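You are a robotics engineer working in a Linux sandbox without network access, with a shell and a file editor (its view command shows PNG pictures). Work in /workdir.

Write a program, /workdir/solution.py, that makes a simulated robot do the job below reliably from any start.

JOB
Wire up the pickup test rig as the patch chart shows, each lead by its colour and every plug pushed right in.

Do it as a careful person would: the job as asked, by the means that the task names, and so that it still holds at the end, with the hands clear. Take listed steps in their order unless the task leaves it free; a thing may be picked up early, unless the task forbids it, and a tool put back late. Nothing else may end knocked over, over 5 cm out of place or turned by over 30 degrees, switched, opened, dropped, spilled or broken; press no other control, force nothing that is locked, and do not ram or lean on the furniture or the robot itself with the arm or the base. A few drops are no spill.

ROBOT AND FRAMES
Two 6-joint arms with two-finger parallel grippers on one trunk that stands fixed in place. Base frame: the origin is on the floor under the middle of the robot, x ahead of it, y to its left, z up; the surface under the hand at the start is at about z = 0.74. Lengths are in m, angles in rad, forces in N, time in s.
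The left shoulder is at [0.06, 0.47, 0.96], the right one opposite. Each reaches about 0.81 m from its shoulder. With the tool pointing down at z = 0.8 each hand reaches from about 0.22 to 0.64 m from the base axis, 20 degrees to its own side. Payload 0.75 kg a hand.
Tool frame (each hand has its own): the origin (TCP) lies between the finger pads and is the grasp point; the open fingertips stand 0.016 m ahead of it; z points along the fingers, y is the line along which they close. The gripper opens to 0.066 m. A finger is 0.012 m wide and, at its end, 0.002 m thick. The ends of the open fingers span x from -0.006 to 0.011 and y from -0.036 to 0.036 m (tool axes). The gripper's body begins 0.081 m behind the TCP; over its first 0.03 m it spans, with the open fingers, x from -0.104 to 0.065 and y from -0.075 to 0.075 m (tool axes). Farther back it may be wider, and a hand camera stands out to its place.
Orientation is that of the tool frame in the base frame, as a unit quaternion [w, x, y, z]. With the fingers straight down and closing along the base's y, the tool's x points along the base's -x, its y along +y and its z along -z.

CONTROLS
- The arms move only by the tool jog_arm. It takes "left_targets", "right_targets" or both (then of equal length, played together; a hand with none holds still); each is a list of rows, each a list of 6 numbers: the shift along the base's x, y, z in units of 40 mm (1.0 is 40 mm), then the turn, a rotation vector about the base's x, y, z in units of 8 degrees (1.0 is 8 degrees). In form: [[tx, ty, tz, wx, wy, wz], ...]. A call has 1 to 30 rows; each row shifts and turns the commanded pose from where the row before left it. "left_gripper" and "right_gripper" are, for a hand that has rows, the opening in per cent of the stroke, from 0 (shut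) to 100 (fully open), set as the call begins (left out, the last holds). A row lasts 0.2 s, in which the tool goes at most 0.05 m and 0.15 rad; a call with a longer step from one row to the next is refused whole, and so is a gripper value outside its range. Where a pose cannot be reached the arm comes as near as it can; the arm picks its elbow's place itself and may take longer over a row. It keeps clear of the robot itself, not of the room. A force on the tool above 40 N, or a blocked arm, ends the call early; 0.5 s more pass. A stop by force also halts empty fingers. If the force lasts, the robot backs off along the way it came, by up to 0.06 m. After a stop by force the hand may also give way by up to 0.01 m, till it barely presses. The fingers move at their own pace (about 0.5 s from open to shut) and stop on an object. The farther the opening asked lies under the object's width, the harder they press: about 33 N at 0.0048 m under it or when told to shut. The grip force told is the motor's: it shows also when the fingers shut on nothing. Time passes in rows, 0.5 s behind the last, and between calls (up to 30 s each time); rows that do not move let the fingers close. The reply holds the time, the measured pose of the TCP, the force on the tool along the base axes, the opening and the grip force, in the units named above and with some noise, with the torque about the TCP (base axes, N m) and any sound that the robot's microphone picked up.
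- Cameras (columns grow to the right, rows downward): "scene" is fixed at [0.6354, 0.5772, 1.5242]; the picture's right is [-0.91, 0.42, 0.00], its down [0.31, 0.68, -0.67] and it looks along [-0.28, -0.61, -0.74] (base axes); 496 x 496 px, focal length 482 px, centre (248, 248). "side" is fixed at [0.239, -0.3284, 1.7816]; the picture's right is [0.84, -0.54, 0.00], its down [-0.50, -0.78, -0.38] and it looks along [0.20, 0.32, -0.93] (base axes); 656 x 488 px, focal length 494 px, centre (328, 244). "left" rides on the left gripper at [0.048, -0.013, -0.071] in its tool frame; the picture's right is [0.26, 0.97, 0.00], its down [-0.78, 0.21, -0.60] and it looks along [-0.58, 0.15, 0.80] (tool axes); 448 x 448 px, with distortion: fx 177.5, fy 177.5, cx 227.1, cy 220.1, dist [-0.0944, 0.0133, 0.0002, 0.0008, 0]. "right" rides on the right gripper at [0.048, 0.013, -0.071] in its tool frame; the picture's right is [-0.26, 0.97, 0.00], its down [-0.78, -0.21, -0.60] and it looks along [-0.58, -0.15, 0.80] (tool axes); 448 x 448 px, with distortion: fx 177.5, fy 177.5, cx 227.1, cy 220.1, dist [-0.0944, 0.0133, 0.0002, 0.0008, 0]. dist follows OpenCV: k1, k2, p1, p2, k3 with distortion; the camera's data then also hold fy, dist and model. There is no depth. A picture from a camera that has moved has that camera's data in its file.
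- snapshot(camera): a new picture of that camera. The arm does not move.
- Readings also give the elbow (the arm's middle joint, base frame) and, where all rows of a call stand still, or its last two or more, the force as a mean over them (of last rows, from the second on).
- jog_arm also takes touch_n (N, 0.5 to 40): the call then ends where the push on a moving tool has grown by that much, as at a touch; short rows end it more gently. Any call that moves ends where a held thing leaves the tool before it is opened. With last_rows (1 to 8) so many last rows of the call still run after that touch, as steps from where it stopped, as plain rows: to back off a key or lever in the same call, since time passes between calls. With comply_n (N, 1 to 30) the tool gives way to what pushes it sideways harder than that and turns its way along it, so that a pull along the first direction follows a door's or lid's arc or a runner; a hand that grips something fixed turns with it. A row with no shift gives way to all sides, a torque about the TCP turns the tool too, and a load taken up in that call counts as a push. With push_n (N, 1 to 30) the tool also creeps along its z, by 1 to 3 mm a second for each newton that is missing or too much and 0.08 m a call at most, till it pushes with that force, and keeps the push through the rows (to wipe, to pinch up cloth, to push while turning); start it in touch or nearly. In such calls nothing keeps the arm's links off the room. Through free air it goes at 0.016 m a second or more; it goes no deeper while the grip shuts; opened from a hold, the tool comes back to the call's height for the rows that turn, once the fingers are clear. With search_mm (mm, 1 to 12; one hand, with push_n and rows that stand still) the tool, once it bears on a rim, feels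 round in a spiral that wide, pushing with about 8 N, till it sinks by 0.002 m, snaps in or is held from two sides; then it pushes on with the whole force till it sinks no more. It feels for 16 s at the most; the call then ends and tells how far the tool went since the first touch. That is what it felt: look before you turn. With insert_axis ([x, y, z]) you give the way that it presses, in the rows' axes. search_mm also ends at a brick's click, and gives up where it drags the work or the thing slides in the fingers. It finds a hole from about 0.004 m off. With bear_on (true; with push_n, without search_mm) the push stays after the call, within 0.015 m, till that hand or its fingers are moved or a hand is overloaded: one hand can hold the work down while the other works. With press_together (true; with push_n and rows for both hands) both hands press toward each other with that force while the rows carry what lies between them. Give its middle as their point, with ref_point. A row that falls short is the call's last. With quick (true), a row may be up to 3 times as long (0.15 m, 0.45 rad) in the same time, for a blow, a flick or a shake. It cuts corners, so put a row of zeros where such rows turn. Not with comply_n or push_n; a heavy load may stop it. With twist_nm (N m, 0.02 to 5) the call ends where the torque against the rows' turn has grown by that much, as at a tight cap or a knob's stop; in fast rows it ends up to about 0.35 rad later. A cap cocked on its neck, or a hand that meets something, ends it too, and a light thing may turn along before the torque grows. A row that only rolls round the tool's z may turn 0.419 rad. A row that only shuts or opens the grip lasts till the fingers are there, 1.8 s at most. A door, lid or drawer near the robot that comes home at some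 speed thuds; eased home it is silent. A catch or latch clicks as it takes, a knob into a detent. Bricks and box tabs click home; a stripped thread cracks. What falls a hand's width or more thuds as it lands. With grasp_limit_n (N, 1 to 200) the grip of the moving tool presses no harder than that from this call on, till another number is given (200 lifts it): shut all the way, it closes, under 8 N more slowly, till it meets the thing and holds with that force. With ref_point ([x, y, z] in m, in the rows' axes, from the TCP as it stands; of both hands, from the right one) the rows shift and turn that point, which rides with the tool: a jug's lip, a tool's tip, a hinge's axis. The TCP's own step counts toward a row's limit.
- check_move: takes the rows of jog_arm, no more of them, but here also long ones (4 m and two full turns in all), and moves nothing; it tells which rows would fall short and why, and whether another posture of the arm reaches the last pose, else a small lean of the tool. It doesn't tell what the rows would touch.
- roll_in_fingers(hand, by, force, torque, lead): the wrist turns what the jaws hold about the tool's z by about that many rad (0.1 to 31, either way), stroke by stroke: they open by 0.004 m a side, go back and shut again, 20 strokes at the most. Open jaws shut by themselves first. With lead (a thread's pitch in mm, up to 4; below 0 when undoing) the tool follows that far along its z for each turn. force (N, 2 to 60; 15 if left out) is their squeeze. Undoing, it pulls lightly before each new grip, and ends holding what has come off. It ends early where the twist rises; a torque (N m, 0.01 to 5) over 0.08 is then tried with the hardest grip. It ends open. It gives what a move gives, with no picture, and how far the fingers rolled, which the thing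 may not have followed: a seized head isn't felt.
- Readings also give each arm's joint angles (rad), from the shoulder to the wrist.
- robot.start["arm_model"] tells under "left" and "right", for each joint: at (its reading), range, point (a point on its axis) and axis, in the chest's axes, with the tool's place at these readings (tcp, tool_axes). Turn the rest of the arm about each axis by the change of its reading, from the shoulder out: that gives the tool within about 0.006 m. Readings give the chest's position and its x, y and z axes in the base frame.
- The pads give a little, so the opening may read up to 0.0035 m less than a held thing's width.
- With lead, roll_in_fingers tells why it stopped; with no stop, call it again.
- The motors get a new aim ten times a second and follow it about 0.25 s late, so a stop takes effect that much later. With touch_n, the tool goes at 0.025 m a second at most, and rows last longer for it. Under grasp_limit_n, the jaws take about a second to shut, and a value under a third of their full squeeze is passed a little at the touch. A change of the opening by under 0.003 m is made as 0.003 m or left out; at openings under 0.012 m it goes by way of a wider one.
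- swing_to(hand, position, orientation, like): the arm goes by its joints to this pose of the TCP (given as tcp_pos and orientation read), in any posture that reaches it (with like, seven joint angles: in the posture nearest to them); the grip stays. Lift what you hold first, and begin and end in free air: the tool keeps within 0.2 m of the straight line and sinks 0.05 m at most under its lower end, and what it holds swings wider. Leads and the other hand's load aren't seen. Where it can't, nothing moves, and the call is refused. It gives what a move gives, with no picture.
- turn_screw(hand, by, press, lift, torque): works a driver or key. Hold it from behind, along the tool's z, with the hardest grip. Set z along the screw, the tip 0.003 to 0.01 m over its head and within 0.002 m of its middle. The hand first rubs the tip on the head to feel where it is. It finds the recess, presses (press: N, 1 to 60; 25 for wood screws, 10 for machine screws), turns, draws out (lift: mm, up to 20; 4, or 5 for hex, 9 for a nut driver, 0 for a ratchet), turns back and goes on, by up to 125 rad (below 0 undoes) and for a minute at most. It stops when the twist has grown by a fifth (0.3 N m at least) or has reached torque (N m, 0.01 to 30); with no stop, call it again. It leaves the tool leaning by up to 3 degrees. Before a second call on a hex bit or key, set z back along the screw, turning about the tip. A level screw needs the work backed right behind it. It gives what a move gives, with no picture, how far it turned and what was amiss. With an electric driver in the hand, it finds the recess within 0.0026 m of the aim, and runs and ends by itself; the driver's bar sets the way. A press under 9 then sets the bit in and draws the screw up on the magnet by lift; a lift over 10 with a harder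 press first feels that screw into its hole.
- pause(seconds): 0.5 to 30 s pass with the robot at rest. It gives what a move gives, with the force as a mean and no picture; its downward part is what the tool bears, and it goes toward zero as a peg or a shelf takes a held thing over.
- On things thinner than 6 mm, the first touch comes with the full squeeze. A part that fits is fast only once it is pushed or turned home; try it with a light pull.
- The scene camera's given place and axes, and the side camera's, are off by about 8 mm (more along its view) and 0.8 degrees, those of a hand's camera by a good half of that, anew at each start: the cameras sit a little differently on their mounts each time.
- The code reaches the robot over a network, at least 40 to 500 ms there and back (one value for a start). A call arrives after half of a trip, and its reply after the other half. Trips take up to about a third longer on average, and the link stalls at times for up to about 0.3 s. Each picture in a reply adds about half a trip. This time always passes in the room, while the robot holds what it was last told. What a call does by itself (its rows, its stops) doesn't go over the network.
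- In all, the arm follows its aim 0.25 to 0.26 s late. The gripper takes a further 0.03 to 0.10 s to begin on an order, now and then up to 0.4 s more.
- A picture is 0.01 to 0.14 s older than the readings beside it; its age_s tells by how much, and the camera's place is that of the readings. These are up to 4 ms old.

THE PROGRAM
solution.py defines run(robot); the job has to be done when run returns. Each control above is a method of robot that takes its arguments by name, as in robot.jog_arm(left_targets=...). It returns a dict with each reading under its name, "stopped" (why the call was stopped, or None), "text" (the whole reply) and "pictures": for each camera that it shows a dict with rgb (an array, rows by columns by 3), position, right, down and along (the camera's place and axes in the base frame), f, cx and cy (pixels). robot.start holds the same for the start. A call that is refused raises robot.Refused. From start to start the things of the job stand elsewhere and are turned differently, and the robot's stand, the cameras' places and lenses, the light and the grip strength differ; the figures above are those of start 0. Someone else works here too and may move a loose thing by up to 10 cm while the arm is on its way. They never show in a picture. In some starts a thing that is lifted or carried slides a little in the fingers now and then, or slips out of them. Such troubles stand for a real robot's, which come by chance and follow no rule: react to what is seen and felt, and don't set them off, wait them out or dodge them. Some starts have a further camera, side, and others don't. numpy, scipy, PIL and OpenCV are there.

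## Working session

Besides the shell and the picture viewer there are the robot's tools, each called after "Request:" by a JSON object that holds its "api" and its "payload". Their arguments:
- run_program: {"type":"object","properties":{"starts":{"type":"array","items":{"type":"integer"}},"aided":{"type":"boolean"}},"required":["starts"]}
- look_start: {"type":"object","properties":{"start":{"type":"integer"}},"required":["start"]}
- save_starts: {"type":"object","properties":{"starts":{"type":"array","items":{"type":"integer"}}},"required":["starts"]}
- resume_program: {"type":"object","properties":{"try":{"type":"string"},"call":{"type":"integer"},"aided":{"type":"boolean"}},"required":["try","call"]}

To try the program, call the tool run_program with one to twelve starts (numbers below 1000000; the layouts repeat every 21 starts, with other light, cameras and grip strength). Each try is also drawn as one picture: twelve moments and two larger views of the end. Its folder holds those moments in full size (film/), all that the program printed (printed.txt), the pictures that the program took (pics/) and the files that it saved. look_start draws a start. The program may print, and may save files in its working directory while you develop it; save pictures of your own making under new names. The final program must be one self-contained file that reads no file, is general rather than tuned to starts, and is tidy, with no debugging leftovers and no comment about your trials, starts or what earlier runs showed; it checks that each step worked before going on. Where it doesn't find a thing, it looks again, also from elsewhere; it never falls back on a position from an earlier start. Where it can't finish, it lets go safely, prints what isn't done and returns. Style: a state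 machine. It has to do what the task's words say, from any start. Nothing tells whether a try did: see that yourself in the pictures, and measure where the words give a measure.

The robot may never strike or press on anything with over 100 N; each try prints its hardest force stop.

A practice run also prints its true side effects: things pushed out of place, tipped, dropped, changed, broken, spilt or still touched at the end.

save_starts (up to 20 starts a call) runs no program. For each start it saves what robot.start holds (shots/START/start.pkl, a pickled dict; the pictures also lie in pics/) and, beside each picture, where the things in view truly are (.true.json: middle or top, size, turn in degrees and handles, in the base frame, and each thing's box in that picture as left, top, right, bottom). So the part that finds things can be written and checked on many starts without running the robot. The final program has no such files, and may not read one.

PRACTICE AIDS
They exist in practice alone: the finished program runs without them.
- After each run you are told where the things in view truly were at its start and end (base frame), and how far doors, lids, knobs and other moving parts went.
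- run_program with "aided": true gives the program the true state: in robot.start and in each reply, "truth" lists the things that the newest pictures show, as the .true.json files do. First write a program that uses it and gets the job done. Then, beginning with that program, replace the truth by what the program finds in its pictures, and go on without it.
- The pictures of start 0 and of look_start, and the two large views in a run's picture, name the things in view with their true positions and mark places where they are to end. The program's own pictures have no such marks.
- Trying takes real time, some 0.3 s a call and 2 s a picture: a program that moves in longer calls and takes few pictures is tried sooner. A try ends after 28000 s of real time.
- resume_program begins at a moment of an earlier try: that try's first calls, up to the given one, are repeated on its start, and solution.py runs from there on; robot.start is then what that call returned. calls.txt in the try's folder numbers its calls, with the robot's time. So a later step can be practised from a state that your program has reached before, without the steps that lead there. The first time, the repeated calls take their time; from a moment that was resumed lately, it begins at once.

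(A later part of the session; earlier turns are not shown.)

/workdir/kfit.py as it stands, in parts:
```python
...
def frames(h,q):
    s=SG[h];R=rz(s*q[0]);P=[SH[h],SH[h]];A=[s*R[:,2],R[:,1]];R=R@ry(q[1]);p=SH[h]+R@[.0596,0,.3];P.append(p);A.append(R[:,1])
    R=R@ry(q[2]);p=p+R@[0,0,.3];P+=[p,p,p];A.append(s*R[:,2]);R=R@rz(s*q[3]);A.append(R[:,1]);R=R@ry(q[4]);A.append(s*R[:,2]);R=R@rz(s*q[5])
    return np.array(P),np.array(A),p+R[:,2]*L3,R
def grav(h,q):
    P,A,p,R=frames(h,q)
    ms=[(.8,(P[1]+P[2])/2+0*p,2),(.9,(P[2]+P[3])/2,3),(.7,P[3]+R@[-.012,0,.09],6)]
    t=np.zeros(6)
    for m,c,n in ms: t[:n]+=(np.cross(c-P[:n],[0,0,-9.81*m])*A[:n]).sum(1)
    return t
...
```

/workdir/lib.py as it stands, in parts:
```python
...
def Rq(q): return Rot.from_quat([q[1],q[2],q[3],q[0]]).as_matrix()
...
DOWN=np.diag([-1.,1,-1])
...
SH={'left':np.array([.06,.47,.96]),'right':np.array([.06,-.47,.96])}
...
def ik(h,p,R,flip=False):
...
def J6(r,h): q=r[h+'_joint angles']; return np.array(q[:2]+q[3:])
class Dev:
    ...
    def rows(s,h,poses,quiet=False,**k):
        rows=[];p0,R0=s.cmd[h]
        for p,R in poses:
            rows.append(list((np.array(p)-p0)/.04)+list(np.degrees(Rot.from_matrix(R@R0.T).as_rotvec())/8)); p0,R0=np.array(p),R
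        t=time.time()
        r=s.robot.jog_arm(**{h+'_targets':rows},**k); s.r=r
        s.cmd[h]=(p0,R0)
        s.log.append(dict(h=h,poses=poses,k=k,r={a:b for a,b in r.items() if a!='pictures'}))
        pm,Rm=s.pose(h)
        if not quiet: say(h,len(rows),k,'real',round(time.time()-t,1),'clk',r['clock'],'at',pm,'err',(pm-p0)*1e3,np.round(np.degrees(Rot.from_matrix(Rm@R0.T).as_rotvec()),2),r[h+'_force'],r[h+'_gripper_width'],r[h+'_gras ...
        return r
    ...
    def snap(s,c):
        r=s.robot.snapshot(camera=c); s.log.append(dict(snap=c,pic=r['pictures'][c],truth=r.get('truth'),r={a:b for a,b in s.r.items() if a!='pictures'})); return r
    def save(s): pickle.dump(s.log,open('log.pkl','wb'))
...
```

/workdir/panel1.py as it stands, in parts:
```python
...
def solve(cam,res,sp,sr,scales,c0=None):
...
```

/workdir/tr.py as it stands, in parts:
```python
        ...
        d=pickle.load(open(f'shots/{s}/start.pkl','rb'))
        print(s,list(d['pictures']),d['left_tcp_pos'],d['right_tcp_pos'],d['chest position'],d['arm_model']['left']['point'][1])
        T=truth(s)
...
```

Request:
{"api": "run_program", "payload": {"starts": [4,5,6]}}

```text
start 4: the program ran to its end; ended at 197 s after 104 calls; force stops 0; side effects: none; picture: runs/007_start4/film.png
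truly, at the start (base frame, m): red patch lead middle [0.3, 0.239, 0.743]; red plug middle [0.3, 0.153, 0.746], turned 104.0 degrees; red plug middle [0.339, 0.163, 0.746], turned 104.0 degrees; white patch lead middle [0.367, -0.307, 0.743]; white plug middle [0.299, -0.254, 0.746], turned 129.0 degrees; white plug middle [0.33, -0.229, 0.746], turned 129.0 degrees; blue patch lead middle [0.505, 0.273, 0.743]; blue plug middle [0.508, 0.187, 0.746], turned 105.0 degrees; blue plug middle [0.546, 0.198, 0.746], turned 105.0 degrees; green plug middle [0.506, -0.335, 0.746], turned 85.0 degrees; green plug middle [0.546, -0.338, 0.746], turned 86.0 degrees; yellow patch lead middle [0.701, 0.264, 0.743]; yellow plug middle [0.666, 0.186, 0.746], turned 79.0 degrees; yellow plug middle [0.705, 0.178, 0.746], turned 79.0 degrees; purple patch lead middle [0.603, -0.403, 0.743]; purple plug middle [0.583, -0.32, 0.746], turned 90.0 degrees
truly, at the end (base frame, m): red patch lead middle [0.3, 0.239, 0.743]; red plug middle [0.3, 0.153, 0.746], turned 104.0 degrees; red plug middle [0.339, 0.163, 0.746], turned 104.0 degrees; white patch lead middle [0.367, -0.307, 0.743]; white plug middle [0.299, -0.254, 0.746], turned 129.0 degrees; white plug middle [0.33, -0.229, 0.746], turned 129.0 degrees; blue patch lead middle [0.505, 0.273, 0.743]; blue plug middle [0.508, 0.187, 0.746], turned 105.0 degrees; blue plug middle [0.546, 0.198, 0.746], turned 105.0 degrees; green patch lead middle [0.519, -0.419, 0.743]; green plug middle [0.506, -0.335, 0.746], turned 85.0 degrees; green plug middle [0.546, -0.338, 0.746], turned 86.0 degrees; yellow patch lead middle [0.701, 0.264, 0.743]; yellow plug middle [0.666, 0.186, 0.746], turned 79.0 degrees; yellow plug middle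 [0.705, 0.178, 0.746], turned 79.0 degrees; purple patch lead middle [0.603, -0.403, 0.743]

start 5: the program ran to its end; ended at 217 s after 104 calls; force stops 0; side effects: none; picture: runs/007_start5/film.png
truly, at the start (base frame, m): red patch lead middle [0.319, 0.24, 0.743]; red plug middle [0.34, 0.156, 0.746], turned 118.0 degrees; red plug middle [0.375, 0.175, 0.746], turned 117.0 degrees; white patch lead middle [0.335, -0.333, 0.743]; white plug middle [0.309, -0.252, 0.746], turned 94.0 degrees; white plug middle [0.349, -0.249, 0.746], turned 95.0 degrees; blue patch lead middle [0.509, 0.272, 0.743]; blue plug middle [0.491, 0.188, 0.746], turned 92.0 degrees; blue plug middle [0.531, 0.189, 0.746], turned 92.0 degrees; green patch lead middle [0.493, -0.447, 0.743]; green plug middle [0.508, -0.363, 0.746], turned 67.0 degrees; green plug middle [0.545, -0.379, 0.746], turned 67.0 degrees; yellow patch lead middle [0.622, 0.244, 0.743]; yellow plug middle [0.589, 0.165, 0.746], turned 80.0 degrees; yellow plug middle [0.628, 0.158, 0.746], turned 80.0 degrees; purple patch lead middle [0.584, -0.432, 0.743]
truly, at the end (base frame, m): red patch lead middle [0.319, 0.24, 0.743]; red plug middle [0.34, 0.156, 0.746], turned 118.0 degrees; red plug middle [0.375, 0.175, 0.746], turned 117.0 degrees; white patch lead middle [0.335, -0.333, 0.743]; white plug middle [0.309, -0.252, 0.746], turned 94.0 degrees; white plug middle [0.349, -0.249, 0.746], turned 95.0 degrees; blue patch lead middle [0.509, 0.272, 0.743]; blue plug middle [0.491, 0.188, 0.746], turned 92.0 degrees; blue plug middle [0.531, 0.189, 0.746], turned 92.0 degrees; green patch lead middle [0.493, -0.447, 0.743]; green plug middle [0.508, -0.363, 0.746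], turned 67.0 degrees; green plug middle [0.545, -0.379, 0.746], turned 67.0 degrees; yellow patch lead middle [0.622, 0.244, 0.743]; yellow plug middle [0.589, 0.165, 0.746], turned 80.0 degrees; yellow plug middle [0.628, 0.158, 0.746], turned 80.0 degrees; purple patch lead middle [0.584, -0.432, 0.743]

start 6: the program ran to its end; ended at 209 s after 104 calls; force stops 0; side effects: none; picture: runs/007_start6/film.png
truly, at the start (base frame, m): red patch lead middle [0.399, 0.291, 0.746]; red plug middle [0.414, 0.208, 0.746], turned 44.0 degrees; red plug middle [0.373, 0.207, 0.746], turned 149.0 degrees; white patch lead middle [0.367, -0.406, 0.743]; white plug middle [0.345, -0.323, 0.746], turned 92.0 degrees; white plug middle [0.385, -0.322, 0.746], turned 92.0 degrees; blue patch lead middle [0.517, 0.264, 0.743]; blue plug middle [0.518, 0.179, 0.746], turned 173.0 degrees; blue plug middle [0.543, 0.183, 0.746], turned 146.0 degrees; green patch lead middle [0.544, -0.414, 0.743]; green plug middle [0.512, -0.335, 0.746], turned 98.0 degrees; green plug middle [0.552, -0.329, 0.746], turned 99.0 degrees; yellow patch lead middle [0.673, 0.303, 0.743]; yellow plug middle [0.62, 0.235, 0.746], turned 65.0 degrees; yellow plug middle [0.656, 0.219, 0.746], turned 65.0 degrees; purple patch lead middle [0.711, -0.382, 0.743]
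truly, at the end (base frame, m): red patch lead middle [0.399, 0.291, 0.746]; red plug middle [0.414, 0.208, 0.746], turned 44.0 degrees; red plug middle [0.373, 0.207, 0.746], turned 149.0 degrees; white patch lead middle [0.367, -0.406, 0.743]; white plug middle [0.345, -0.323, 0.746], turned 92.0 degrees; white plug middle [0.385, -0.322, 0.746], turned 92.0 degrees; blue patch lead middle [0.517, 0.264, 0.743]; blue plug middle [0.518, 0.179, 0.746], turned 173.0 degrees; blue plug middle [0.543, 0.183, 0.746], turned 146.0 degrees; green patch lead middle [0.544, -0.414, 0.743]; green plug middle [0.512, -0.335, 0.746], turned 98.0 degrees; green plug middle [0.552, -0.329, 0.746], turned 99.0 degrees; yellow patch lead middle [0.673, 0.303, 0.743]; yellow plug middle [0.62, 0.235, 0.746], turned 65.0 degrees; yellow plug middle [0.656, 0.219, 0.746], turned 65.0 degrees; purple patch lead middle [0.711, -0.382, 0.743]
```

```bash
cd /workdir && cat > fr.py <<'EOF'
from kfit import frames,grav
from lib import *
R=[]
for st in (4,5,6):
    for l in pickle.load(open(f'runs/007_start{st}/log.pkl','rb')):
        if 'sg' not in l: continue
        h=l['h'];r=l['r'];qc=ik(h,*l['poses'][-1]);q=J6(r,h)
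        P,A,p,_=frames(h,q);J=np.c_[np.cross(A,p-P),A]
        q2=ik(h,np.array(r[h+'_tcp_pos']),Rq(r[h+'_orientation']))
        R.append(dict(st=st,h=h,N=l['N'],sg=l['sg'],e=(q-qc),dq=q2-q,g=grav(h,q),tau=J@np.r_[r[h+'_force'],r[h+'_ft_torque']],q=q))
A=lambda k,f=lambda r:True:np.array([r[k] for r in R if f(r)])
print('pose-vs-joint',A('dq').mean(0)*1e3,A('dq').std(0)*1e3)
for j in range(6):
    print('joint',j,'g range',A('g')[:,j].min(),A('g')[:,j].max())
    for name,f in [('N8',lambda r:r['N']==8),('N3',lambda r:r['N']==3),('N0',lambda r:r['N']==0)]+[((st,h),lambda r,st=st,h=h:r['st']==st and r['h']==h and r['N']>0) for st in (4,5,6) for h in SH]:
        e,g,s,t=[A(k,f)[:,j] for k in('e','g','sg','tau')]
        X=np.c_[e*0+1,g,s,s*abs(g)];c=np.linalg.lstsq(X,e*1e3,rcond=1e-4)[0]
        X2=np.c_[e*0+1,g,e];c2=np.linalg.lstsq(X2,t,rcond=1e-4)[0]
        if j in(1,2) or name in('N8','N3','N0'): print('   ',name,np.round(c,1),'res',np.round((X@c-e*1e3).std(),1),'| tau',np.round(c2,2),np.round((X2@c2-t).std(),2))
EOF
python3 fr.py
```

```text
pose-vs-joint [ 0.0728 -0.1135  0.3278 -1.4415 -0.2453  2.0418] [0.7351 0.8808 1.1463 2.2967 1.4436 2.4948]
joint 0 g range 0.0 0.0
    N8 [ 0.8  0.  -2.   0. ] res 5.2 | tau [-0.06  0.    0.85] 0.83
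    N3 [ 0.7  0.  -3.   0. ] res 5.1 | tau [0.03 0.   6.52] 0.97
    N0 [ 0.7  0.  -1.5  0. ] res 5.1 | tau [  0.12   0.   -23.37] 0.86
joint 1 g range 3.7576750086504846 8.81137221980225
    N8 [-35.8   4.9 -11.7  -1. ] res 6.6 | tau [ 2.49 -0.29 60.87] 0.77
    N3 [-38.8   5.7 -11.   -1.5] res 4.6 | tau [ 2.52 -0.31 64.6 ] 0.88
    N0 [-39.5   5.7  -9.4  -1.7] res 4.4 | tau [ 3.37 -0.43 63.92] 0.72
    (4, 'left') [-36.6   5.8  -9.9  -1.5] res 2.7 | tau [ 1.4  -0.14 35.07] 0.63
    (4, 'right') [-28.4   3.7 -11.1  -1.3] res 4.4 | tau [ 2.01 -0.2  77.61] 0.68
    (5, 'left') [-41.6   5.8 -11.3  -1.2] res 4.0 | tau [ 4.52 -0.61 91.32] 0.8
    (5, 'right') [-36.    5.4 -13.4  -1. ] res 6.8 | tau [ 2.82 -0.35 65.81] 0.72
    (6, 'left') [-171.6   24.7   24.7   -6.4] res 4.1 | tau [ 7.3  -1.   75.16] 0.28
    (6, 'right') [-51.2   7.1  -9.1  -1.6] res 5.5 | tau [ 2.25 -0.26 43.25] 0.89
joint 2 g range 1.8198869418196653 3.549821496296113
    N8 [-20.6  13.1  -8.9   1.1] res 8.3 | tau [  1.51  -1.11 111.4 ] 1.43
    N3 [-23.2  14.   -2.4  -1.9] res 6.8 | tau [  3.09  -1.95 150.29] 1.21
    N0 [-24.2  14.4   4.2  -3.8] res 7.7 | tau [  3.18  -1.76 104.21] 1.18
    (4, 'left') [-28.1  13.8  -9.2  -0.5] res 6.8 | tau [  4.27  -2.08 163.47] 1.48
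    (4, 'right') [-28.5  18.5  -8.3   0.9] res 7.3 | tau [  2.12  -1.58 104.01] 0.89
    (5, 'left') [-27.5  15.1 -18.9   4.9] res 7.6 | tau [  2.92  -1.75 132.05] 1.6
    (5, 'right') [-48.7  22.9  -6.5  -0. ] res 4.4 | tau [  8.88  -4.17 194.24] 0.97
    (6, 'left') [ 9.7  2.  20.7 -9. ] res 2.9 | tau [ -3.92   0.57 158.94] 0.76
    (6, 'right') [-4.9  6.7 -5.4 -0.9] res 3.6 | tau [  0.96  -1.53 241.64] 0.8
joint 3 g range -0.28085071867982203 0.4708920581549052
    N8 [-19.2  11.9  -1.1  -0.3] res 19.2 | tau [0.02 0.26 0.5 ] 0.4
    N3 [-18.   11.3  -6.1   8.8] res 17.9 | tau [0.01 0.17 0.37] 0.43
    N0 [-19.8   9.8 -30.7  93.8] res 17.8 | tau [-0.03  0.19 -0.35] 0.37
joint 4 g range -0.3099823559675662 0.18963611604704142
    N8 [-12.3 -20.7  -1.6  -9.9] res 5.8 | tau [ -0.42  -0.57 -33.74] 1.1
    N3 [-13.2 -26.8  -4.6   5.4] res 5.4 | tau [ -0.53  -0.76 -30.73] 1.14
    N0 [-13.  -24.5  -4.3   5.2] res 5.6 | tau [ -0.94  -2.35 -28.18] 1.0
joint 5 g range -0.005220410814693002 0.0041284606058275
    N8 [   18.8 -1317.3    -6.   3806.7] res 22.4 | tau [ 0.   -3.43  0.1 ] 0.04
    N3 [  19.   -60.1   -8.3 3277.5] res 21.9 | tau [-0.   -8.25 -0.14] 0.06
    N0 [  19.3  578.5   -3.1 1086.8] res 24.1 | tau [ 0.01 -0.3  -0.51] 0.04
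```

```bash
cd /workdir && cat > fr2.py <<'EOF'
from kfit import frames,grav
from lib import *
from scipy.optimize import least_squares
R=[]
for st in (4,5,6):
    for l in pickle.load(open(f'runs/007_start{st}/log.pkl','rb')):
        if 'sg' not in l: continue
        h=l['h'];r=l['r'];qc=ik(h,*l['poses'][-1]);q=ik(h,np.array(r[h+'_tcp_pos']),Rq(r[h+'_orientation']))
        P,A,p,_=frames(h,qc);J=np.c_[np.cross(A,p-P),A]
        R.append(dict(k=(st-4)*2+(h=='right'),N=l['N'],sg=l['sg'],e=(q-qc),g=grav(h,q),Ji=np.linalg.inv(J.T),q=q))
A=lambda k:np.array([r[k] for r in R])
e,g,s,Ji,k,N=[A(x) for x in 'e g sg Ji k N'.split()]
def f(x):
    c=x[:24].reshape(4,6);o=x[24:].reshape(6,6)
    return e*1e3-(c[0]+c[1]*g+s*(c[2]+c[3]*abs(g))+np.einsum('nij,nj->ni',Ji,o[k]))
x=least_squares(lambda x:np.r_[(f(x)/[1,2,2,3,1,3]).ravel(),x[:24]/50,x[24:]/10],np.zeros(60)).x
print(np.round(x[:24].reshape(4,6),1));print(np.round(x[24:].reshape(6,6),1))
for n in (8,3,0): print(n,f(x)[N==n].std(0),(f(x)*s)[N==n].mean(0))
for i in range(18): print(N[i],s[i],np.round(f(x)[i],1),np.round(e[i]*1e3,1))
for st in (4,5,6):
    d=pickle.load(open(f'shots/{st}/start.pkl','rb'))
    for h in SH: print(st,h,np.round(Rot.from_matrix(DOWN@Rq(d[h+'_orientation']).T).as_rotvec()*1e3,1),np.round(np.array(d['arm_model'][h]['at'])-d[h+'_joint angles'],4),d[h+'_force'])
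EOF
python3 fr2.py
```

```text
[[ -6.7  12.7 -10.8  -2.2 -14.5  19. ]
 [ -0.    1.4  10.   11.1   2.5  96.2]
 [ -2.4 -11.3  -4.2  -1.8  -3.4  -2.2]
 [  0.   -1.1  -1.    0.3   2.9  42.9]]
[[ -1.   -3.4  10.5  10.9 -21.9 -21.6]
 [ -1.2   1.4   9.    2.2 -15.7  13.2]
 [ -1.1  -3.8  12.    4.5 -25.7 -21.8]
 [  1.1   3.7  12.5  -0.7 -29.5  18.5]
 [  0.5  -3.1  11.1  -3.4 -21.2 -16.1]
 [  0.7   3.9  12.9   1.7 -26.1  16.7]]
8 [ 3.3384  5.3501  5.5266 10.4072  4.4093 12.476 ] [0.4447 1.2514 0.5222 0.558  0.071  0.4924]
3 [ 3.3671  3.1981  4.8996  8.529   4.1001 11.3298] [-0.6398 -1.1337 -1.4611 -1.8761 -0.4616 -0.9139]
0 [ 3.2249  2.9722  5.3683 10.0393  4.0528 12.7312] [ 0.1951 -0.118   0.9388  1.318   0.3906  0.4214]
8 [-1 -1  1 -1  1  1] [ -5.6  -5.8  -5.5 -10.6  -3.5   0.5] [ -6.9  18.1  11.7 -15.  -21.9   7.2]
8 [ 1  1 -1  1 -1 -1] [-0.1 -0.8 -8.3 -3.4 -3.4 -3.9] [ -6.  -15.6  24.8 -12.6 -14.3   8.3]
0 [ 1  1 -1  1 -1 -1] [ 0.4  0.2 -9.9 -1.4 -2.9 -5.6] [ -5.5 -14.6  23.2 -10.5 -13.8   6.5]
3 [-1 -1  1 -1  1  1] [ -2.3   2.7  -8.   15.1  -3.8 -15.7] [ -3.6  26.6   9.   10.8 -22.3  -9.1]
3 [ 1  1 -1  1 -1 -1] [ -2.3  -1.4  -8.8   2.2  -2.5 -11.6] [ -8.1 -16.3  24.3  -7.1 -13.3   0.7]
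0 [ 1  1 -1  1 -1 -1] [ -0.3   0.3 -10.5  -0.2  -2.1 -10.2] [ -6.1 -14.6  22.7  -9.6 -12.9   2.1]
8 [ 1 -1 -1  1 -1  1] [ -4.3  -5.3  -1.8   4.    5.4 -13.1] [-8.1 -1.2 17.2 -5.7  7.8  4.5]
8 [-1  1  1 -1  1 -1] [ -4.7  -1.7   1.6   9.2   1.  -10.4] [ -2.9 -33.1   9.    3.4  -2.   11.1]
0 [-1  1  1 -1  1 -1] [ -5.4  -1.    2.6   9.8   2.1 -10.8] [ -3.7 -32.4  10.    4.   -0.9  10.7]
3 [ 1 -1 -1  1 -1  1] [-4.4 -1.4 -1.2  3.1  3.9 -8.7] [-8.4  3.2 17.7 -6.7  6.4  8.9]
3 [-1  1  1 -1  1 -1] [-3.8 -1.3 -2.7  6.7  1.  -9.4] [ -1.9 -33.    4.8   1.   -2.   11.9]
0 [-1  1  1 -1  1 -1] [-5.9  0.8 -1.4  7.2  2.4 -9.6] [ -4.1 -30.9   5.9   1.5  -0.6  11.7]
8 [-1  1  1 -1 -1  1] [ 3.5 -6.3 12.8 -0.5 -0.9 -1.9] [  4.2 -23.3  45.4 -12.6 -18.   17.8]
8 [ 1 -1 -1  1  1 -1] [ 2.9 -1.8  3.9 -0.5  4.  -4. ] [ -1.3  25.6  47.2 -14.1 -19.1  16. ]
0 [ 1 -1 -1  1  1 -1] [ 3.  -2.3  2.8  0.1  5.  -5.4] [ -1.2  25.1  46.1 -13.5 -18.1  14.6]
3 [-1  1  1 -1 -1  1] [ 4.3 -3.4 -1.1  4.2  2.1 -8.5] [  5.  -20.8  32.1  -8.2 -15.   11.8]
3 [ 1 -1 -1  1  1 -1] [ 3.6 -2.5  6.  -1.7  5.2 -5.8] [ -0.7  25.3  48.7 -15.  -17.8  13.7]
0 [ 1 -1 -1  1  1 -1] [ 4.4 -5.3  7.2 -1.1  3.1 -5. ] [  0.2  22.5  49.9 -14.4 -19.8  14.5]
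4 left [-8. -8.  0.] [ 0.0001  0.0002  0.      0.0001 -0.0005  0.0004  0.0007] [0.5, 0.3, -0.1]
4 right [ 8. -6. -2.] [0.0007 0.0002 0.     0.0005 0.0001 0.     0.0004] [-0.1, -1.8, 0.1]
5 left [-8. -8.  0.] [-0.0002 -0.0003  0.     -0.0001  0.0002  0.0002  0.0009] [-0.1, -0.8, 0.6]
5 right [ 8. -8. -2.] [ 0.0004 -0.001   0.      0.0006 -0.0004 -0.0009 -0.0005] [-0.2, 0.0, 0.1]
6 left [-8. -6.  0.] [-0.0003 -0.0006  0.     -0.0004  0.0004 -0.0007 -0.0009] [0.1, -0.1, -0.8]
6 right [ 8. -8. -2.] [-0.0008 -0.0003  0.     -0.001  -0.0007 -0.0001 -0.0009] [0.3, -0.2, 0.5]
```

```bash
mkdir -p /workdir/src && cd /workdir && cat > src/a_base.py <<'EOF'
"""Wires up the pickup test rig as its patch chart shows."""
import cv2
import numpy as np
from scipy.ndimage import map_coordinates
from scipy.optimize import least_squares
from scipy.spatial.transform import Rotation

# ---------------------------------------------------------------- geometry

UP = np.array([0.0, 0.0, 1.0])
rad = np.radians
norm = np.linalg.norm


def rot(vector):
    return cv2.Rodrigues(np.asarray(vector, float))[0]


def rotvec(matrix):
    return Rotation.from_matrix(matrix).as_rotvec()


def rot_y(angle):
    c, s = np.cos(angle), np.sin(angle)
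    return np.array([[c, 0, s], [0, 1, 0], [-s, 0, c]])


def rot_z(angle):
    c, s = np.cos(angle), np.sin(angle)
    return np.array([[c, -s, 0], [s, c, 0], [0, 0, 1]])


def unit(vector):
    return vector / (norm(vector, axis=-1, keepdims=True) + 1e-12)


def wrap(angle):
    return (angle + np.pi) % (2 * np.pi) - np.pi


def heading(yaw):
    return np.array([np.cos(yaw), np.sin(yaw), 0.0])


def leaning(yaw, tilt):
    """Tool axes with the fingers tilted from straight down toward yaw, the camera underneath."""
    return rot_z(yaw) @ rot_y(-tilt) @ np.diag([-1.0, 1.0, -1.0])


def plane_grid(x0, x1, y0, y1, z, step):
    """Points of a level plane, laid out as seen from above with x up and y to the left."""
    xs, ys = np.arange(x1, x0 - step / 2, -step), np.arange(y1, y0 - step / 2, -step)
    return np.stack(np.broadcast_arrays(xs[:, None], ys[None, :], z), -1)


class Camera:
    """A picture with its lens and its place."""

    def __init__(self, picture, place=None, axes=None):
        self.picture, self.rgb = picture, picture["rgb"]
        self.place = np.array(picture["position"], float) if place is None else place
        if axes is None:
            u, _, v = np.linalg.svd(np.array([picture["right"], picture["down"], picture["along"]], float).T)
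            axes = u @ v
        self.axes = axes
        self.focal = np.array([picture["f"], picture.get("fy", picture["f"])])
        self.centre = np.array([picture["cx"], picture["cy"]]) - 0.5
        self.dist = np.array(picture.get("dist", np.zeros(5)), float)
        self.size = np.array(self.rgb.shape[1::-1])

    def moved(self, change):
        return Camera(self.picture, self.place + change[:3], rot(change[3:]) @ self.axes)

    def in_frame(self, origin, axes):
        return Camera(self.picture, (self.place - origin) @ axes, axes.T @ self.axes)

    def distort(self, x, y):
        k1, k2, p1, p2, k3 = self.dist
        r = x * x + y * y
        gain = 1 + r * (k1 + r * (k2 + r * k3))
        return x * gain + 2 * p1 * x * y + p2 * (r + 2 * x * x), y * gain + p1 * (r + 2 * y * y) + 2 * p2 * x * y

    def project(self, points):
        local = (np.asarray(points) - self.place) @ self.axes
        depth = np.maximum(local[..., 2], 1e-4)
        x, y = self.distort(np.clip(local[..., 0] / depth, -4, 4), np.clip(local[..., 1] / depth, -4, 4))
        return np.stack([x, y], -1) * self.focal + self.centre

    def rays(self, pixels):
        goal = (np.asarray(pixels, float) - self.centre) / self.focal
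        x, y = goal[..., 0], goal[..., 1]
        for _ in range(20):
            a, b = self.distort(x, y)
            x, y = x + goal[..., 0] - a, y + goal[..., 1] - b
        return unit(np.stack([x, y, np.ones_like(x)], -1) @ self.axes.T)

    def on_level(self, pixels, z):
        rays = self.rays(pixels)
        return self.place + rays * ((z - self.place[2]) / np.minimum(rays[..., 2], -1e-3))[..., None]

    def sees(self, points, border=3):
        pixels = self.project(points)
        ahead = (np.asarray(points) - self.place) @ self.axes[:, 2] > 0.015
        return ahead & ((pixels > border) & (pixels < self.size - border - 1)).all(-1)

    def sample(self, points, image=None):
        pixels = self.project(points).astype(np.float32)
        return cv2.remap(self.rgb if image is None else image, pixels[..., 0], pixels[..., 1], cv2.INTER_LINEAR)


def robust_fit(residuals, start, prior, spread, scales):
    """Gauss-Newton with outlier weights; returns the parameters, their residuals and information."""
    x, stiffness = np.array(start, float), np.diag(1 / np.asarray(spread, float) ** 2)
    for scale in scales:
        r = residuals(x)
        jacobian = np.stack([(residuals(x + e) - r) / 1e-5 for e in np.eye(len(x)) * 1e-5], -1)
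        weights = 1 / (scale * (1 + (r / scale) ** 2)) ** 2
        information = jacobian.T @ (jacobian * weights[:, None]) + stiffness
        x -= np.linalg.solve(information, jacobian.T @ (weights * r) + stiffness @ (x - prior))
    return x, residuals(x), information


EOF
cat > src/b_panel.py <<'EOF'
# ---------------------------------------------------------------- the rig
# Panel frame: origin in the middle of the rig's top, x to its back, y to its left.

SOCKETS = {
    "SWITCH 1": (-0.034, 0.164), "SWITCH 2": (-0.034, 0.126), "SWITCH 3": (-0.034, 0.088),
    "SWITCH OUT": (-0.034, 0.044), "VOLUME IN": (-0.034, -0.008), "VOLUME OUT": (-0.034, -0.052),
    "TONE IN": (-0.034, -0.108), "TONE OUT": (-0.034, -0.152),
    "NECK": (0.028, 0.140), "MIDDLE": (0.028, 0.050), "BRIDGE": (0.028, -0.040), "METER": (0.028, -0.140),
}
RING_RADIUS = 0.0091
FRAME_X = (-0.08985, -0.0163)
FRAME_Y = ((0.0221, 0.1838), (-0.0759, 0.0138), (-0.1838, -0.08415))
LABEL_WIDTHS = {"1": 0.007, "2": 0.007, "3": 0.007, "OUT": 0.030, "IN": 0.014,
                "NECK": 0.041, "MIDDLE": 0.049, "BRIDGE": 0.049, "METER": 0.049}
TITLES = (("SWITCH", 0.156, 0.046, 0.008), ("VOLUME", -0.014, 0.045, 0.008), ("TONE", -0.112, 0.044, 0.011))
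RIG_HALF = np.array([0.095, 0.198])
RIG_HEIGHT = 0.042


def draw_print(step):
    """The panel's white print, as plane_grid lays out 0.3 by 0.48 m about its middle."""
    fine = 0.0002
    image = np.zeros((1500, 2400), np.uint8)

    def pixel(x, y):
        return int(round((0.24 - y) / fine)), int(round((0.15 - x) / fine))

    labels = [(text, -0.0762, y, width, height) for text, y, width, height in TITLES]
    for name, (x, y) in SOCKETS.items():
        cv2.circle(image, pixel(x, y), int(RING_RADIUS / fine), 255, 5)
        text = name.split()[-1]
        labels.append((text, x - 0.0178, y, LABEL_WIDTHS[text], 0.0105))
    for y0, y1 in FRAME_Y:
        cv2.rectangle(image, pixel(FRAME_X[0], y0), pixel(FRAME_X[1], y1), 255, 4)
    for text, x, y, width, height in labels:
        glyphs = cv2.putText(np.zeros((60, 400), np.uint8), text, (5, 50), 0, 1.6, 255, 6)
        left, top, w, h = cv2.boundingRect(glyphs)
        glyphs = cv2.resize(glyphs[top:top + h, left:left + w], (int(width / fine), int(height / fine)))
        left, top = pixel(x + height / 2, y + width / 2)
        image[top:top + glyphs.shape[0], left:left + glyphs.shape[1]] |= glyphs
    image = cv2.resize(image, None, fx=fine / step, fy=fine / step, interpolation=cv2.INTER_AREA)
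    return cv2.GaussianBlur(image.astype(np.float32) / 255, (0, 0), 1.2)


def print_lines():
    """Points on the printed rings and frames, and the direction across the line at each."""
    angles = np.arange(-10, 11) * np.pi / 12
    spokes = np.c_[np.cos(angles), np.sin(angles), 0 * angles]
    lines = [(np.r_[centre, 0] + RING_RADIUS * spoke, spoke) for centre in SOCKETS.values() for spoke in spokes]
    for y0, y1 in FRAME_Y:
        lines += [((x, y, 0), (1, 0, 0)) for x in FRAME_X for y in np.arange(y0 + 0.006, y1 - 0.005, 0.005)]
        lines += [((x, y, 0), (0, 1, 0)) for y in (y0, y1) for x in np.linspace(-0.084, -0.022, 13)]
    return np.array(lines).transpose(1, 0, 2)


PRINT_FINE, PRINT_COARSE = draw_print(0.001), draw_print(0.002)
LINE_POINTS, LINE_NORMALS = print_lines()


def whiteness(rgb):
    return np.log(rgb.astype(np.float32).min(-1) + 20)


def thin_white(rgb, width):
    image = cv2.morphologyEx(whiteness(rgb), cv2.MORPH_TOPHAT, np.ones((width, width), np.uint8))
    return cv2.GaussianBlur(np.minimum(image, 0.7), (0, 0), 1.0)


def search_panel(camera, z):
    """The likeliest places and turns of the rig in a picture, best first."""
    grid = plane_grid(0.2, 0.85, -0.55, 0.4, z, 0.002)
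    image = thin_white(camera.sample(grid), 7)
    rows, columns = PRINT_COARSE.shape
    window = np.zeros_like(PRINT_COARSE)
    window[53:123, 24:216] = 1
    guesses = []
    for angle in np.arange(-36, 36.1, 1.5):
        turn = cv2.getRotationMatrix2D((columns / 2, rows / 2), angle, 1)
        mask, template = (cv2.warpAffine(a, turn, (columns, rows)) for a in (window, PRINT_COARSE))
        template = (template - (template * mask).sum() / mask.sum()) * mask
        match = cv2.matchTemplate(image, template, cv2.TM_CCORR) / (template ** 2).sum()
        i, j = np.unravel_index(match.argmax(), match.shape)
        guesses.append((match[i, j], np.r_[grid[i + rows // 2, j + columns // 2], rad(angle)]))
    return [pose for _, pose in sorted(guesses, key=lambda guess: -guess[0])]


def match_labels(camera, reach):
    """Finds patches of the print within reach millimetres; returns panel points and their pixels."""
    grid = plane_grid(-0.1495, 0.1495, -0.2395, 0.2395, 0, 0.001)
    image = thin_white(camera.sample(grid), 11)
    spots = [(x - 0.006, y) for x, y in SOCKETS.values()]
    spots += [(-0.076, y) for y in (0.16, 0.02, -0.02, -0.07, -0.11, -0.16)]
    points, pixels = [], []
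    for x, y in spots:
        i, j = int((0.15 - x) * 1000), int((0.24 - y) * 1000)
        if not camera.sees(grid[i, j], 10):
            continue
        area = image[i - 20 - reach:i + 21 + reach, j - 24 - reach:j + 25 + reach]
        match = cv2.matchTemplate(area, PRINT_FINE[i - 20:i + 21, j - 24:j + 25], cv2.TM_CCOEFF_NORMED)
        a, b = np.unravel_index(match.argmax(), match.shape)
        if match[a, b] > 0.5 and min(a, b) > 0 and max(a, b) < 2 * reach:
            points.append(grid[i, j])
            pixels.append(camera.project(grid[i + a - reach, j + b - reach]))
    return np.array(points), np.array(pixels)


def match_lines(camera, reach):
    """Finds the printed lines within reach millimetres; returns panel points, pixels and normals."""
    image = cv2.GaussianBlur(whiteness(camera.rgb), (0, 0), 0.6)
    pixels = camera.project(LINE_POINTS)
    along = unit(camera.project(LINE_POINTS + np.cross(LINE_NORMALS, UP) * 1e-4) - pixels)
    across = along[:, ::-1] * [1, -1]
    per_mm = 10 * abs(((camera.project(LINE_POINTS + LINE_NORMALS * 1e-4) - pixels) * across).sum(1))
    steps = np.linspace(-1, 1, 17) * np.maximum(reach * per_mm, 1.2)[:, None]
    flank = np.maximum(1.6, 1.1 * per_mm)[:, None]

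    def profile(offsets):
        spots = pixels[:, None] + offsets[..., None] * across[:, None]
        return sum(map_coordinates(image, (spots + k * along[:, None]).T[::-1], order=1).T for k in (-1, 0, 1)) / 3

    middle, left, right = profile(steps), profile(steps - flank), profile(steps + flank)
    ridge = middle - (left + right) / 2
    rows, best = np.arange(len(ridge)), ridge.argmax(1).clip(1, 15)
    a, b, c = (ridge[rows, best + k] for k in (-1, 0, 1))
    good = camera.sees(LINE_POINTS, 6) & (per_mm > 0.35) & (b >= a) & (b >= c)
    good &= (middle - np.maximum(left, right))[rows, best] > 0.05
    offsets = steps[rows, best] + (steps[:, 1] - steps[:, 0]) * (a - c) / (2 * (a - 2 * b + c) - 1e-9)
    return LINE_POINTS[good], (pixels + offsets[:, None] * across)[good], across[good]


def track_panel(camera, reaches, spread):
    """Corrects a camera given in the panel frame; returns it with the fit's information, or None."""
    change, zero, spread = np.zeros(6), np.zeros(6), np.repeat(spread, 3)
    for reach in reaches:
        points, pixels = match_labels(camera.moved(change), reach)
        if len(points) < 3:
            return None
        scales = np.maximum(reach * np.array([1.5, 1, 1, 0.5, 0.5, 0.25, 0.25, 0.15]), 1)
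        change = robust_fit(lambda x: (camera.moved(x).project(points) - pixels).ravel(), change, zero, spread, scales)[0]
    for reach in (3, 2, 1.5):
        points, pixels, across = match_lines(camera.moved(change), reach)
        if len(points) < 50:
            return None
        change, errors, information = robust_fit(lambda x: ((camera.moved(x).project(points) - pixels) * across).sum(1),
                                                 change, zero, spread, [reach / 2, reach / 3, reach / 3])
    if (abs(errors) < 0.5).mean() < 0.85:
        return None
    return camera.moved(change), information


EOF
cat > src/c_arm.py <<'EOF'
# ---------------------------------------------------------------- the arms

UPPER_ARM = np.array([0.0596, 0.0, 0.3])
FOREARM, HAND = 0.3, 0.1997
ROW_SHIFT, ROW_TURN = 0.04, rad(8)


class Arm:
    """One arm: its calibrated kinematics, and moves that allow for the joints' friction.

    Joint vectors and poses are the true ones, that is the readings with the offsets added.
    """

    def __init__(self, link, name):
        self.link, self.name = link, name
        model = link.reading["arm_model"][name]
        self.side = np.sign(model["axis"][0][2])
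        self.shoulder = np.array(model["point"][1]) + np.round(link.reading["chest position"], 2)
        self.limits = np.delete(model["range"], 2, 0).T
        self.offsets, self.mount_error = np.zeros(6), np.zeros(6)
        self.lag = np.zeros(6)
        self.opening = 100
        place, axes = self.read_pose()
        camera = Camera(link.reading["pictures"][name]).in_frame(place, axes)
        self.mount = camera.place, camera.axes

    def chain(self, q):
        """A point on each joint's axis, the axes, and the tool's pose."""
        waist = rot_z(self.side * q[0])
        upper = waist @ rot_y(q[1])
        elbow = self.shoulder + upper @ UPPER_ARM
        fore = upper @ rot_y(q[2])
        wrist = elbow + fore[:, 2] * FOREARM
        rolled = fore @ rot_z(self.side * q[3])
        axes = rolled @ rot_y(q[4]) @ rot_z(self.side * q[5])
        points = np.array([self.shoulder, self.shoulder, elbow, wrist, wrist, wrist])
        spins = np.array([self.side * UP, waist[:, 1], waist[:, 1],
                          self.side * fore[:, 2], rolled[:, 1], self.side * axes[:, 2]])
        return points, spins, wrist + axes[:, 2] * HAND, axes

    def forward(self, q):
        return self.chain(q)[2:]

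    def jacobian(self, q):
        points, spins, place, _ = self.chain(q)
        return np.c_[np.cross(spins, place - points), spins].T

    def inverse(self, place, axes, near=None):
        """The joints for a tool pose, or None; with near, on the wrist's branch nearest to it."""
        reach = place - axes[:, 2] * HAND - self.shoulder
        upper, crook = norm(UPPER_ARM), np.arctan2(UPPER_ARM[0], UPPER_ARM[2])
        cosine = (reach @ reach - upper ** 2 - FOREARM ** 2) / (2 * upper * FOREARM)
        if abs(cosine) > 1:
            return None
        waist, bend = np.arctan2(reach[1], reach[0]), np.arccos(cosine)
        lift = np.arctan2(norm(reach[:2]), reach[2]) - np.arctan2(FOREARM * np.sin(bend), upper + FOREARM * cosine)
        m = (rot_z(waist) @ rot_y(lift + bend)).T @ axes
        q = np.array([self.side * waist, lift - crook, bend + crook, self.side * np.arctan2(m[1, 2], m[0, 2]),
                      np.arccos(np.clip(m[2, 2], -1, 1)), self.side * np.arctan2(m[2, 1], -m[2, 0])])
        if near is None:
            return q
        flipped = np.r_[q[:3], q[3] + np.pi, -q[4], q[5] + np.pi]
        return min((near + wrap(each - near) for each in (q, flipped)), key=lambda each: norm(each - near))

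    def slack(self, q):
        """How far the joints are from their stops, the stretched arm and the straight wrist."""
        if q is None:
            return -1.0
        return min((q - self.limits[0]).min(), (self.limits[1] - q).min(), q[2] - 0.4, abs(q[4]) - 0.1)

    def reading(self, what):
        return self.link.reading[f"{self.name}_{what}"]

    def read_pose(self):
        quaternion = np.roll(self.reading("orientation"), -1)
        return np.array(self.reading("tcp_pos")), Rotation.from_quat(quaternion).as_matrix()

    def read_joints(self, pose=None):
        """The joint readings, sharpened by the steadier reading of the tool's pose."""
        q = np.delete(self.reading("joint angles"), 2)
        place, axes = pose or self.read_pose()
        weights = np.repeat([10.0, 2.0], 3)
        for _ in range(2):
            at, turned = self.forward(q)
            jacobian = self.jacobian(q) * weights[:, None]
            error = np.r_[place - at, rotvec(axes @ turned.T)] * weights
            q = q + np.linalg.solve(jacobian.T @ jacobian + 0.1 * np.eye(6), jacobian.T @ error)
        return q

    @property
    def joints(self):
        return self.read_joints() + self.offsets

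    @property
    def pose(self):
        return self.forward(self.joints)

    def camera_pose(self, q, mount_error=None):
        error = self.mount_error if mount_error is None else mount_error
        place, axes = self.forward(q)
        return place + axes @ (self.mount[0] + error[:3]), axes @ rot(error[3:]) @ self.mount[1]

    def look(self):
        """A picture from the hand, with the camera's calibrated place; its joints are the read ones."""
        picture = self.link.call("snapshot", camera=self.name)["pictures"][self.name]
        given = Camera(picture)
        axes = given.axes @ self.mount[1].T
        q = self.read_joints((given.place - axes @ self.mount[0], axes))
        camera = Camera(picture, *self.camera_pose(q + self.offsets))
        camera.joints = q
        return camera

    def load(self, q):
        """The torque of the arm's own weight on the shoulder and the elbow."""
        points, spins, place, _ = self.chain(q)
        masses = ((0.8, (points[1] + points[2]) / 2), (0.9, (points[2] + points[3]) / 2), (0.7, (points[3] + place) / 2))
        return [sum(9.81 * m * np.cross(UP, at - points[j]) @ spins[j] for m, at in masses[j - 1:]) for j in (1, 2)]

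    def friction(self, q):
        """How far each joint's command runs ahead of it in a slow move."""
        shoulder, elbow = np.abs(self.load(q))
        return np.array([2.4, 10.5 + 1.1 * shoulder, 4.0 + elbow, 2.0, 3.0, 2.0]) / 1000

    def command(self, q, lag):
        shoulder, elbow = self.load(q)
        sag = np.array([0, 0.002 * (shoulder - 6), 0.011 * (elbow - 1.3), 0, -0.012, 0])
        return self.forward(q - self.offsets + lag - sag)

    def follow(self, path, still=0, opening=None, **options):
        """Runs through joint vectors, one a row; returns the last reply."""
        q, lag = self.joints, self.lag
        poses = [self.command(q, lag)]
        for goal in path:
            lag = np.where(abs(goal - q) > 2e-4, np.sign(goal - q) * self.friction(goal), lag)
            q = goal
            poses.append(self.command(q, lag))
        rows = []
        for (p0, r0), (p1, r1) in zip(poses, poses[1:]):
            shift, turn = p1 - p0, rotvec(r1 @ r0.T)
            parts = int(max(norm(shift) / 0.048, norm(turn) / 0.145)) + 1
            rows += [list(np.r_[shift / ROW_SHIFT, turn / ROW_TURN] / parts)] * parts
        rows += [[0.0] * 6] * still
        if opening is not None:
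            self.opening = options[f"{self.name}_gripper"] = opening
        self.lag = lag
        for first in range(0, len(rows), 30):
            reply = self.link.call("jog_arm", **{f"{self.name}_targets": rows[first:first + 30]}, **options)
            if reply["stopped"]:
                break
        return reply

    def joint_path(self, start, goal, step=0.035):
        """Evenly spaced joint vectors from start to goal, the start left out."""
        probes = [self.forward(q) for q in np.linspace(start, goal, 9)]
        longest = max(max(norm(b[0] - a[0]) / step, norm(rotvec(b[1] @ a[1].T)) / 0.13) for a, b in zip(probes, probes[1:]))
        count = int(max(8 * longest, abs(goal - start).max() / 0.15)) + 1
        return list(np.linspace(start, goal, count + 1)[1:])

    def straight_path(self, start, place, axes=None, step=0.03):
        """Joint vectors that carry the tool along a line, or None where that leaves the arm's reach."""
        p0, r0 = self.forward(start)
        turn = np.zeros(3) if axes is None else rotvec(axes @ r0.T)
        count = int(max(norm(place - p0) / step, norm(turn) / 0.12)) + 1
        path = [start]
        for share in np.arange(1, count + 1) / count:
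            q = self.inverse(p0 + share * (place - p0), rot(share * turn) @ r0, path[-1])
            if q is None:
                return None
            path.append(q)
        return path[1:]

    def settle(self, goal, tolerance=0.001, tries=4):
        """Brings the tool to the pose of these joints in small steps; tells whether it got there."""
        place, axes = self.forward(goal)
        for attempt in range(tries + 1):
            q = self.joints
            at, turned = self.forward(q)
            if norm(at - place) < tolerance and norm(rotvec(axes @ turned.T)) < 15 * tolerance:
                return True
            if attempt < tries:
                target = np.where(abs(goal - q) > 0.001, goal, q)
                self.follow(np.linspace(q, target, int(norm(at - place) / 0.008) + 3)[1:], still=1)
        return False

    def grip(self, opening, **options):
        self.follow([], still=4, opening=opening, **options)
        return self.reading("gripper_width")


class Link:
    """The robot, with its newest readings."""

    def __init__(self, robot):
        self.robot, self.reading = robot, dict(robot.start)

    def call(self, control, **arguments):
        reply = getattr(self.robot, control)(**arguments)
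        self.reading.update({key: value for key, value in reply.items() if key != "pictures"})
        return reply


class Calibration:
    """Joint offsets, camera mounts and the rig's pose, fitted to the hands' views of the panel."""

    SPREAD = np.r_[0.03, 0.015, 0.015, 0.06, 0.04, 0.06, [0.005] * 3, [0.008] * 3]
    MODEL_NOISE = np.diag(np.repeat([0.0003, 0.0012], 3) ** 2)

    def __init__(self, arms, table):
        self.arms, self.views = arms, []
        self.rig = np.array([0.5, -0.07, table + RIG_HEIGHT, 0.0])
        self.panel_z = self.rig[2]

    def on_panel(self, camera, rig=None):
        rig = self.rig if rig is None else rig
        return camera.in_frame(rig[:3], rot_z(rig[3]))

    def to_base(self, point):
        return self.rig[:3] + rot_z(self.rig[3]) @ point

    def count(self, arm):
        return sum(view[0] is arm for view in self.views)

    def add(self, arm, camera):
        """Takes a picture into the fit; tells whether it showed the panel."""
        known = self.count(arm)
        guesses = [self.rig] if known else search_panel(camera, self.rig[2])[:12:3]
        for rig in guesses:
            reaches = (28, 12, 5) if known < 3 else (12, 5)
            found = track_panel(self.on_panel(camera, rig), reaches, (0.01, 0.06))
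            if found:
                if not self.views:
                    self.rig = rig
                seen, information = found
                weight = np.linalg.cholesky(np.linalg.inv(np.linalg.inv(information) + self.MODEL_NOISE)).T
                self.views.append((arm, camera.joints, seen.place, seen.axes, weight))
                self.fit()
                return True
        return False

    def fit(self):
        def residuals(x):
            turn, errors = rot_z(x[3]), [x[4:] / np.tile(self.SPREAD, len(self.arms)), [(x[2] - self.panel_z) / 0.004]]
            for arm, q, place, axes, weight in self.views:
                own = x[4:].reshape(-1, 12)[self.arms.index(arm)]
                at, turned = arm.camera_pose(q + own[:6], own[6:])
                errors.append(weight @ np.r_[(at - x[:3]) @ turn - place, rotvec(turn.T @ turned @ axes.T)])
            return np.concatenate(errors)

        start = np.concatenate([self.rig] + [np.r_[arm.offsets, arm.mount_error] for arm in self.arms])
        result = least_squares(residuals, start, loss="soft_l1", f_scale=3, x_scale=0.01, ftol=1e-4)
        self.rig = result.x[:4]
        for arm, own in zip(self.arms, result.x[4:].reshape(-1, 12)):
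            arm.offsets, arm.mount_error = own[:6], own[6:]
        return result


EOF
cat > src/dev.py <<'EOF'

# ---- development harness
import pickle as _pk, os as _os, time as _tm
np.set_printoptions(precision=4,suppress=True,linewidth=200)
def say(*a):
    with open('log.txt','a') as f: print(f'[{Rec.n}]',*a,file=f)
class Rec:
    n=0
    def __init__(s,robot): s._r=robot; s.start=robot.start; s.Refused=robot.Refused
    def __getattr__(s,name):
        def f(**k):
            r=getattr(s._r,name)(**k); Rec.n+=1
            with open('calls.pkl','ab') as o: _pk.dump((Rec.n,name,k,{a:b for a,b in r.items() if a!='pictures'}),o)
            return r
        return f
def checkpoint(obj,link,tag=''):
    r=link.robot; link.robot=None
    _os.makedirs('ck',exist_ok=True); _pk.dump(obj,open(f'ck/{Rec.n}.pkl','wb')); link.robot=r; say('checkpoint',tag)
def keep(cam,tag,**extra):
    _os.makedirs('views',exist_ok=True)
    _pk.dump(dict(picture=cam.picture,place=cam.place,axes=cam.axes,**extra),open(f'views/{Rec.n:04d}_{tag}.pkl','wb'))
    cv2.imwrite(f'views/{Rec.n:04d}_{tag}.png',cam.rgb[...,::-1])
import sys as _sys, types as _ty
_m=_ty.ModuleType('sol'); _sys.modules['sol']=_m
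def _register():
    for k,v in list(globals().items()):
        if isinstance(v,type) and v.__module__==__name__: v.__module__='sol'; setattr(_m,k,v)
EOF
cat > exp1.py <<'EOF'
def calibrate(cal,arm):
    s=arm.side
    for x,y,z,yaw,tilt,roll in ((.43,-.1,.91,10,10,0),(-.07,-.05,.11,0,0,0),(-.08,.03,.09,0,35,0),(-.05,0,.09,75,35,0),(-.04,-.1,.09,-25,30,0),(-.05,-.08,.1,110,5,0),(-.05,-.1,.1,-70,0,0),(-.05,-.02,.08,40,15,0)):
        if cal.count(arm): p=cal.to_base(np.array([x,s*y+(0 if s>0 else .06),z]))
        else: p=np.array([.43,-.1 if s>0 else .03,.91])
        q=arm.inverse(p,leaning(s*rad(yaw),rad(tilt)))
        if arm.slack(q)<.05: say('skip',yaw);continue
        arm.follow(arm.joint_path(arm.joints,q),still=1)
        t=_tm.time();ok=cal.add(arm,arm.look());say('cal',arm.name,ok,cal.rig,arm.offsets,arm.mount_error,round(_tm.time()-t,1))
def goto(arm,p,R,**k):
    q=arm.inverse(np.array(p),R);say('goto',q);arm.follow(arm.joint_path(arm.joints,q),**k);return q
def line(arm,p,R=None,step=.03,**k):
    P=arm.straight_path(arm.joints,np.array(p),R,step);r=arm.follow(P,**k);rep(arm,P[-1],r['stopped']);return P[-1]
def rep(arm,q,*a):
    p,R=arm.pose;p1,R1=arm.forward(q);say(arm.name,'at',p,'err',np.round((p-p1)*1e3,1),np.round(np.degrees(rotvec(R@R1.T)),1),arm.reading('force'),arm.reading('gripper_width'),*a)
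def shot(link,c,tag=''): keep(Camera(link.call('snapshot',camera=c)['pictures'][c]),c+tag)
def run(robot):
    _register()
    link=Link(Rec(robot));L,R=Arm(link,'left'),Arm(link,'right');cal=Calibration([L,R],.74)
    T=robot.start['truth']
    goto(L,[.25,.4,1.0],leaning(0,0))
    calibrate(cal,R)
    goto(R,[.3,-.35,1.0],leaning(0,0))
    calibrate(cal,L)
    goto(L,[.3,.1,.95],leaning(rad(-60),rad(30)))
    checkpoint((link,L,R,cal,T),link)
    pl=[t for t in T if t['name']=='white plug'][0];d=heading(rad(pl['yaw']));c=np.array(pl['centre'])
    A=leaning(rad(pl['yaw']),rad(40))@rot_z(np.pi)
    G=np.array([-.001,0,.012])
    p=c+d*.000-A@G
    goto(R,p+[0,0,.1],A,opening=45);keep(R.look(),'far')
    q=line(R,p+[0,0,.025],A);R.settle(q);rep(R,q);keep(R.look(),'near')
    q=line(R,p+[0,0,.002],A,step=.005);R.settle(q);rep(R,q);keep(R.look(),'down')
    r=R.follow(R.straight_path(R.joints,p-[0,0,.012],A,.002),touch_n=3);rep(R,q,r['stopped'],r['text'][:200]);keep(R.look(),'touch')
    say(R.grip(0));rep(R,q);keep(R.look(),'shut')
    checkpoint((link,L,R,cal,T),link)
    line(R,p+[0,0,.06],A);keep(R.look(),'lift');shot(link,'side');shot(link,'scene')
    line(R,p+[0,0,.16],A);shot(link,'side');shot(link,'scene');keep(L.look(),'L')
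    goto(R,[.33,-.2,.95],leaning(rad(10),rad(50)));keep(R.look(),'up');shot(link,'side');shot(link,'scene');keep(L.look(),'L')
    line(R,[.33,-.1,1.05]);keep(L.look(),'L');shot(link,'scene')
    checkpoint((link,L,R,cal,T),link)
EOF
cat > mk.sh <<'EOF'
#!/bin/bash
cd /workdir; cat src/[a-z]_*.py src/dev.py $1 > solution.py
EOF
chmod +x mk.sh; ./mk.sh exp1.py; python3 - <<'EOF'
import runpy,pickle,numpy as np,time
g=runpy.run_path('/workdir/solution.py')
class Rb: start=pickle.load(open('/workdir/shots/0/start.pkl','rb'))
link=g['Link'](Rb);L,R=g['Arm'](link,'left'),g['Arm'](link,'right');cal=g['Calibration']([L,R],.74)
print(R.pose,R.load(R.joints),L.load(L.joints),R.inverse(*R.pose)-R.joints)
P=[l for l in pickle.load(open('/workdir/runs/006_start0/log.pkl','rb')) if 'snap' in l]
for l in P[5:14]:
    link.reading.update(l['r']);link.call=lambda *a,**k:{'pictures':{'right':l['pic']}}
    t=time.time();print(cal.add(R,R.look()),cal.rig,R.offsets,round(time.time()-t,1))
EOF
```

```text
(array([ 0.3343, -0.1157,  1.0492]), array([[-1.    , -0.    , -0.006 ],
       [ 0.    ,  0.9999, -0.01  ],
       [ 0.006 , -0.01  , -0.9999]])) [np.float64(6.3345884993419155), np.float64(3.3664849910096395)] [np.float64(6.229874750965869), np.float64(3.375024959150152)] [ 0. -0.  0.  0.  0.  0.]
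True [ 0.4809 -0.0668  0.7815  0.1734] [-0.      0.0023  0.0037 -0.0205  0.0429 -0.0004] 0.3
True [ 0.4807 -0.066   0.7815  0.1725] [ 0.      0.0039  0.001  -0.0154  0.0455 -0.0016] 0.2
True [ 0.4824 -0.065   0.7821  0.1784] [-0.      0.0066 -0.0035 -0.0132  0.0438 -0.008 ] 0.2
True [ 0.4827 -0.0671  0.7816  0.1812] [-0.      0.0069 -0.0032 -0.0105  0.0412 -0.0117] 0.2
True [ 0.4827 -0.0661  0.7809  0.1818] [ 0.      0.0079 -0.0042 -0.0105  0.0404 -0.0119] 0.2
True [ 0.4825 -0.066   0.7805  0.1801] [ 0.      0.0074 -0.0036 -0.01    0.0407 -0.0105] 0.2
True [ 0.4825 -0.0659  0.7809  0.1806] [-0.      0.0072 -0.0037 -0.0101  0.0407 -0.0111] 0.2
True [ 0.4828 -0.0656  0.781   0.1817] [-0.      0.0066 -0.0037 -0.0102  0.0392 -0.0123] 0.2
True [ 0.4829 -0.0655  0.7807  0.1816] [ 0.      0.0074 -0.0045 -0.0103  0.0394 -0.012 ] 0.2
```

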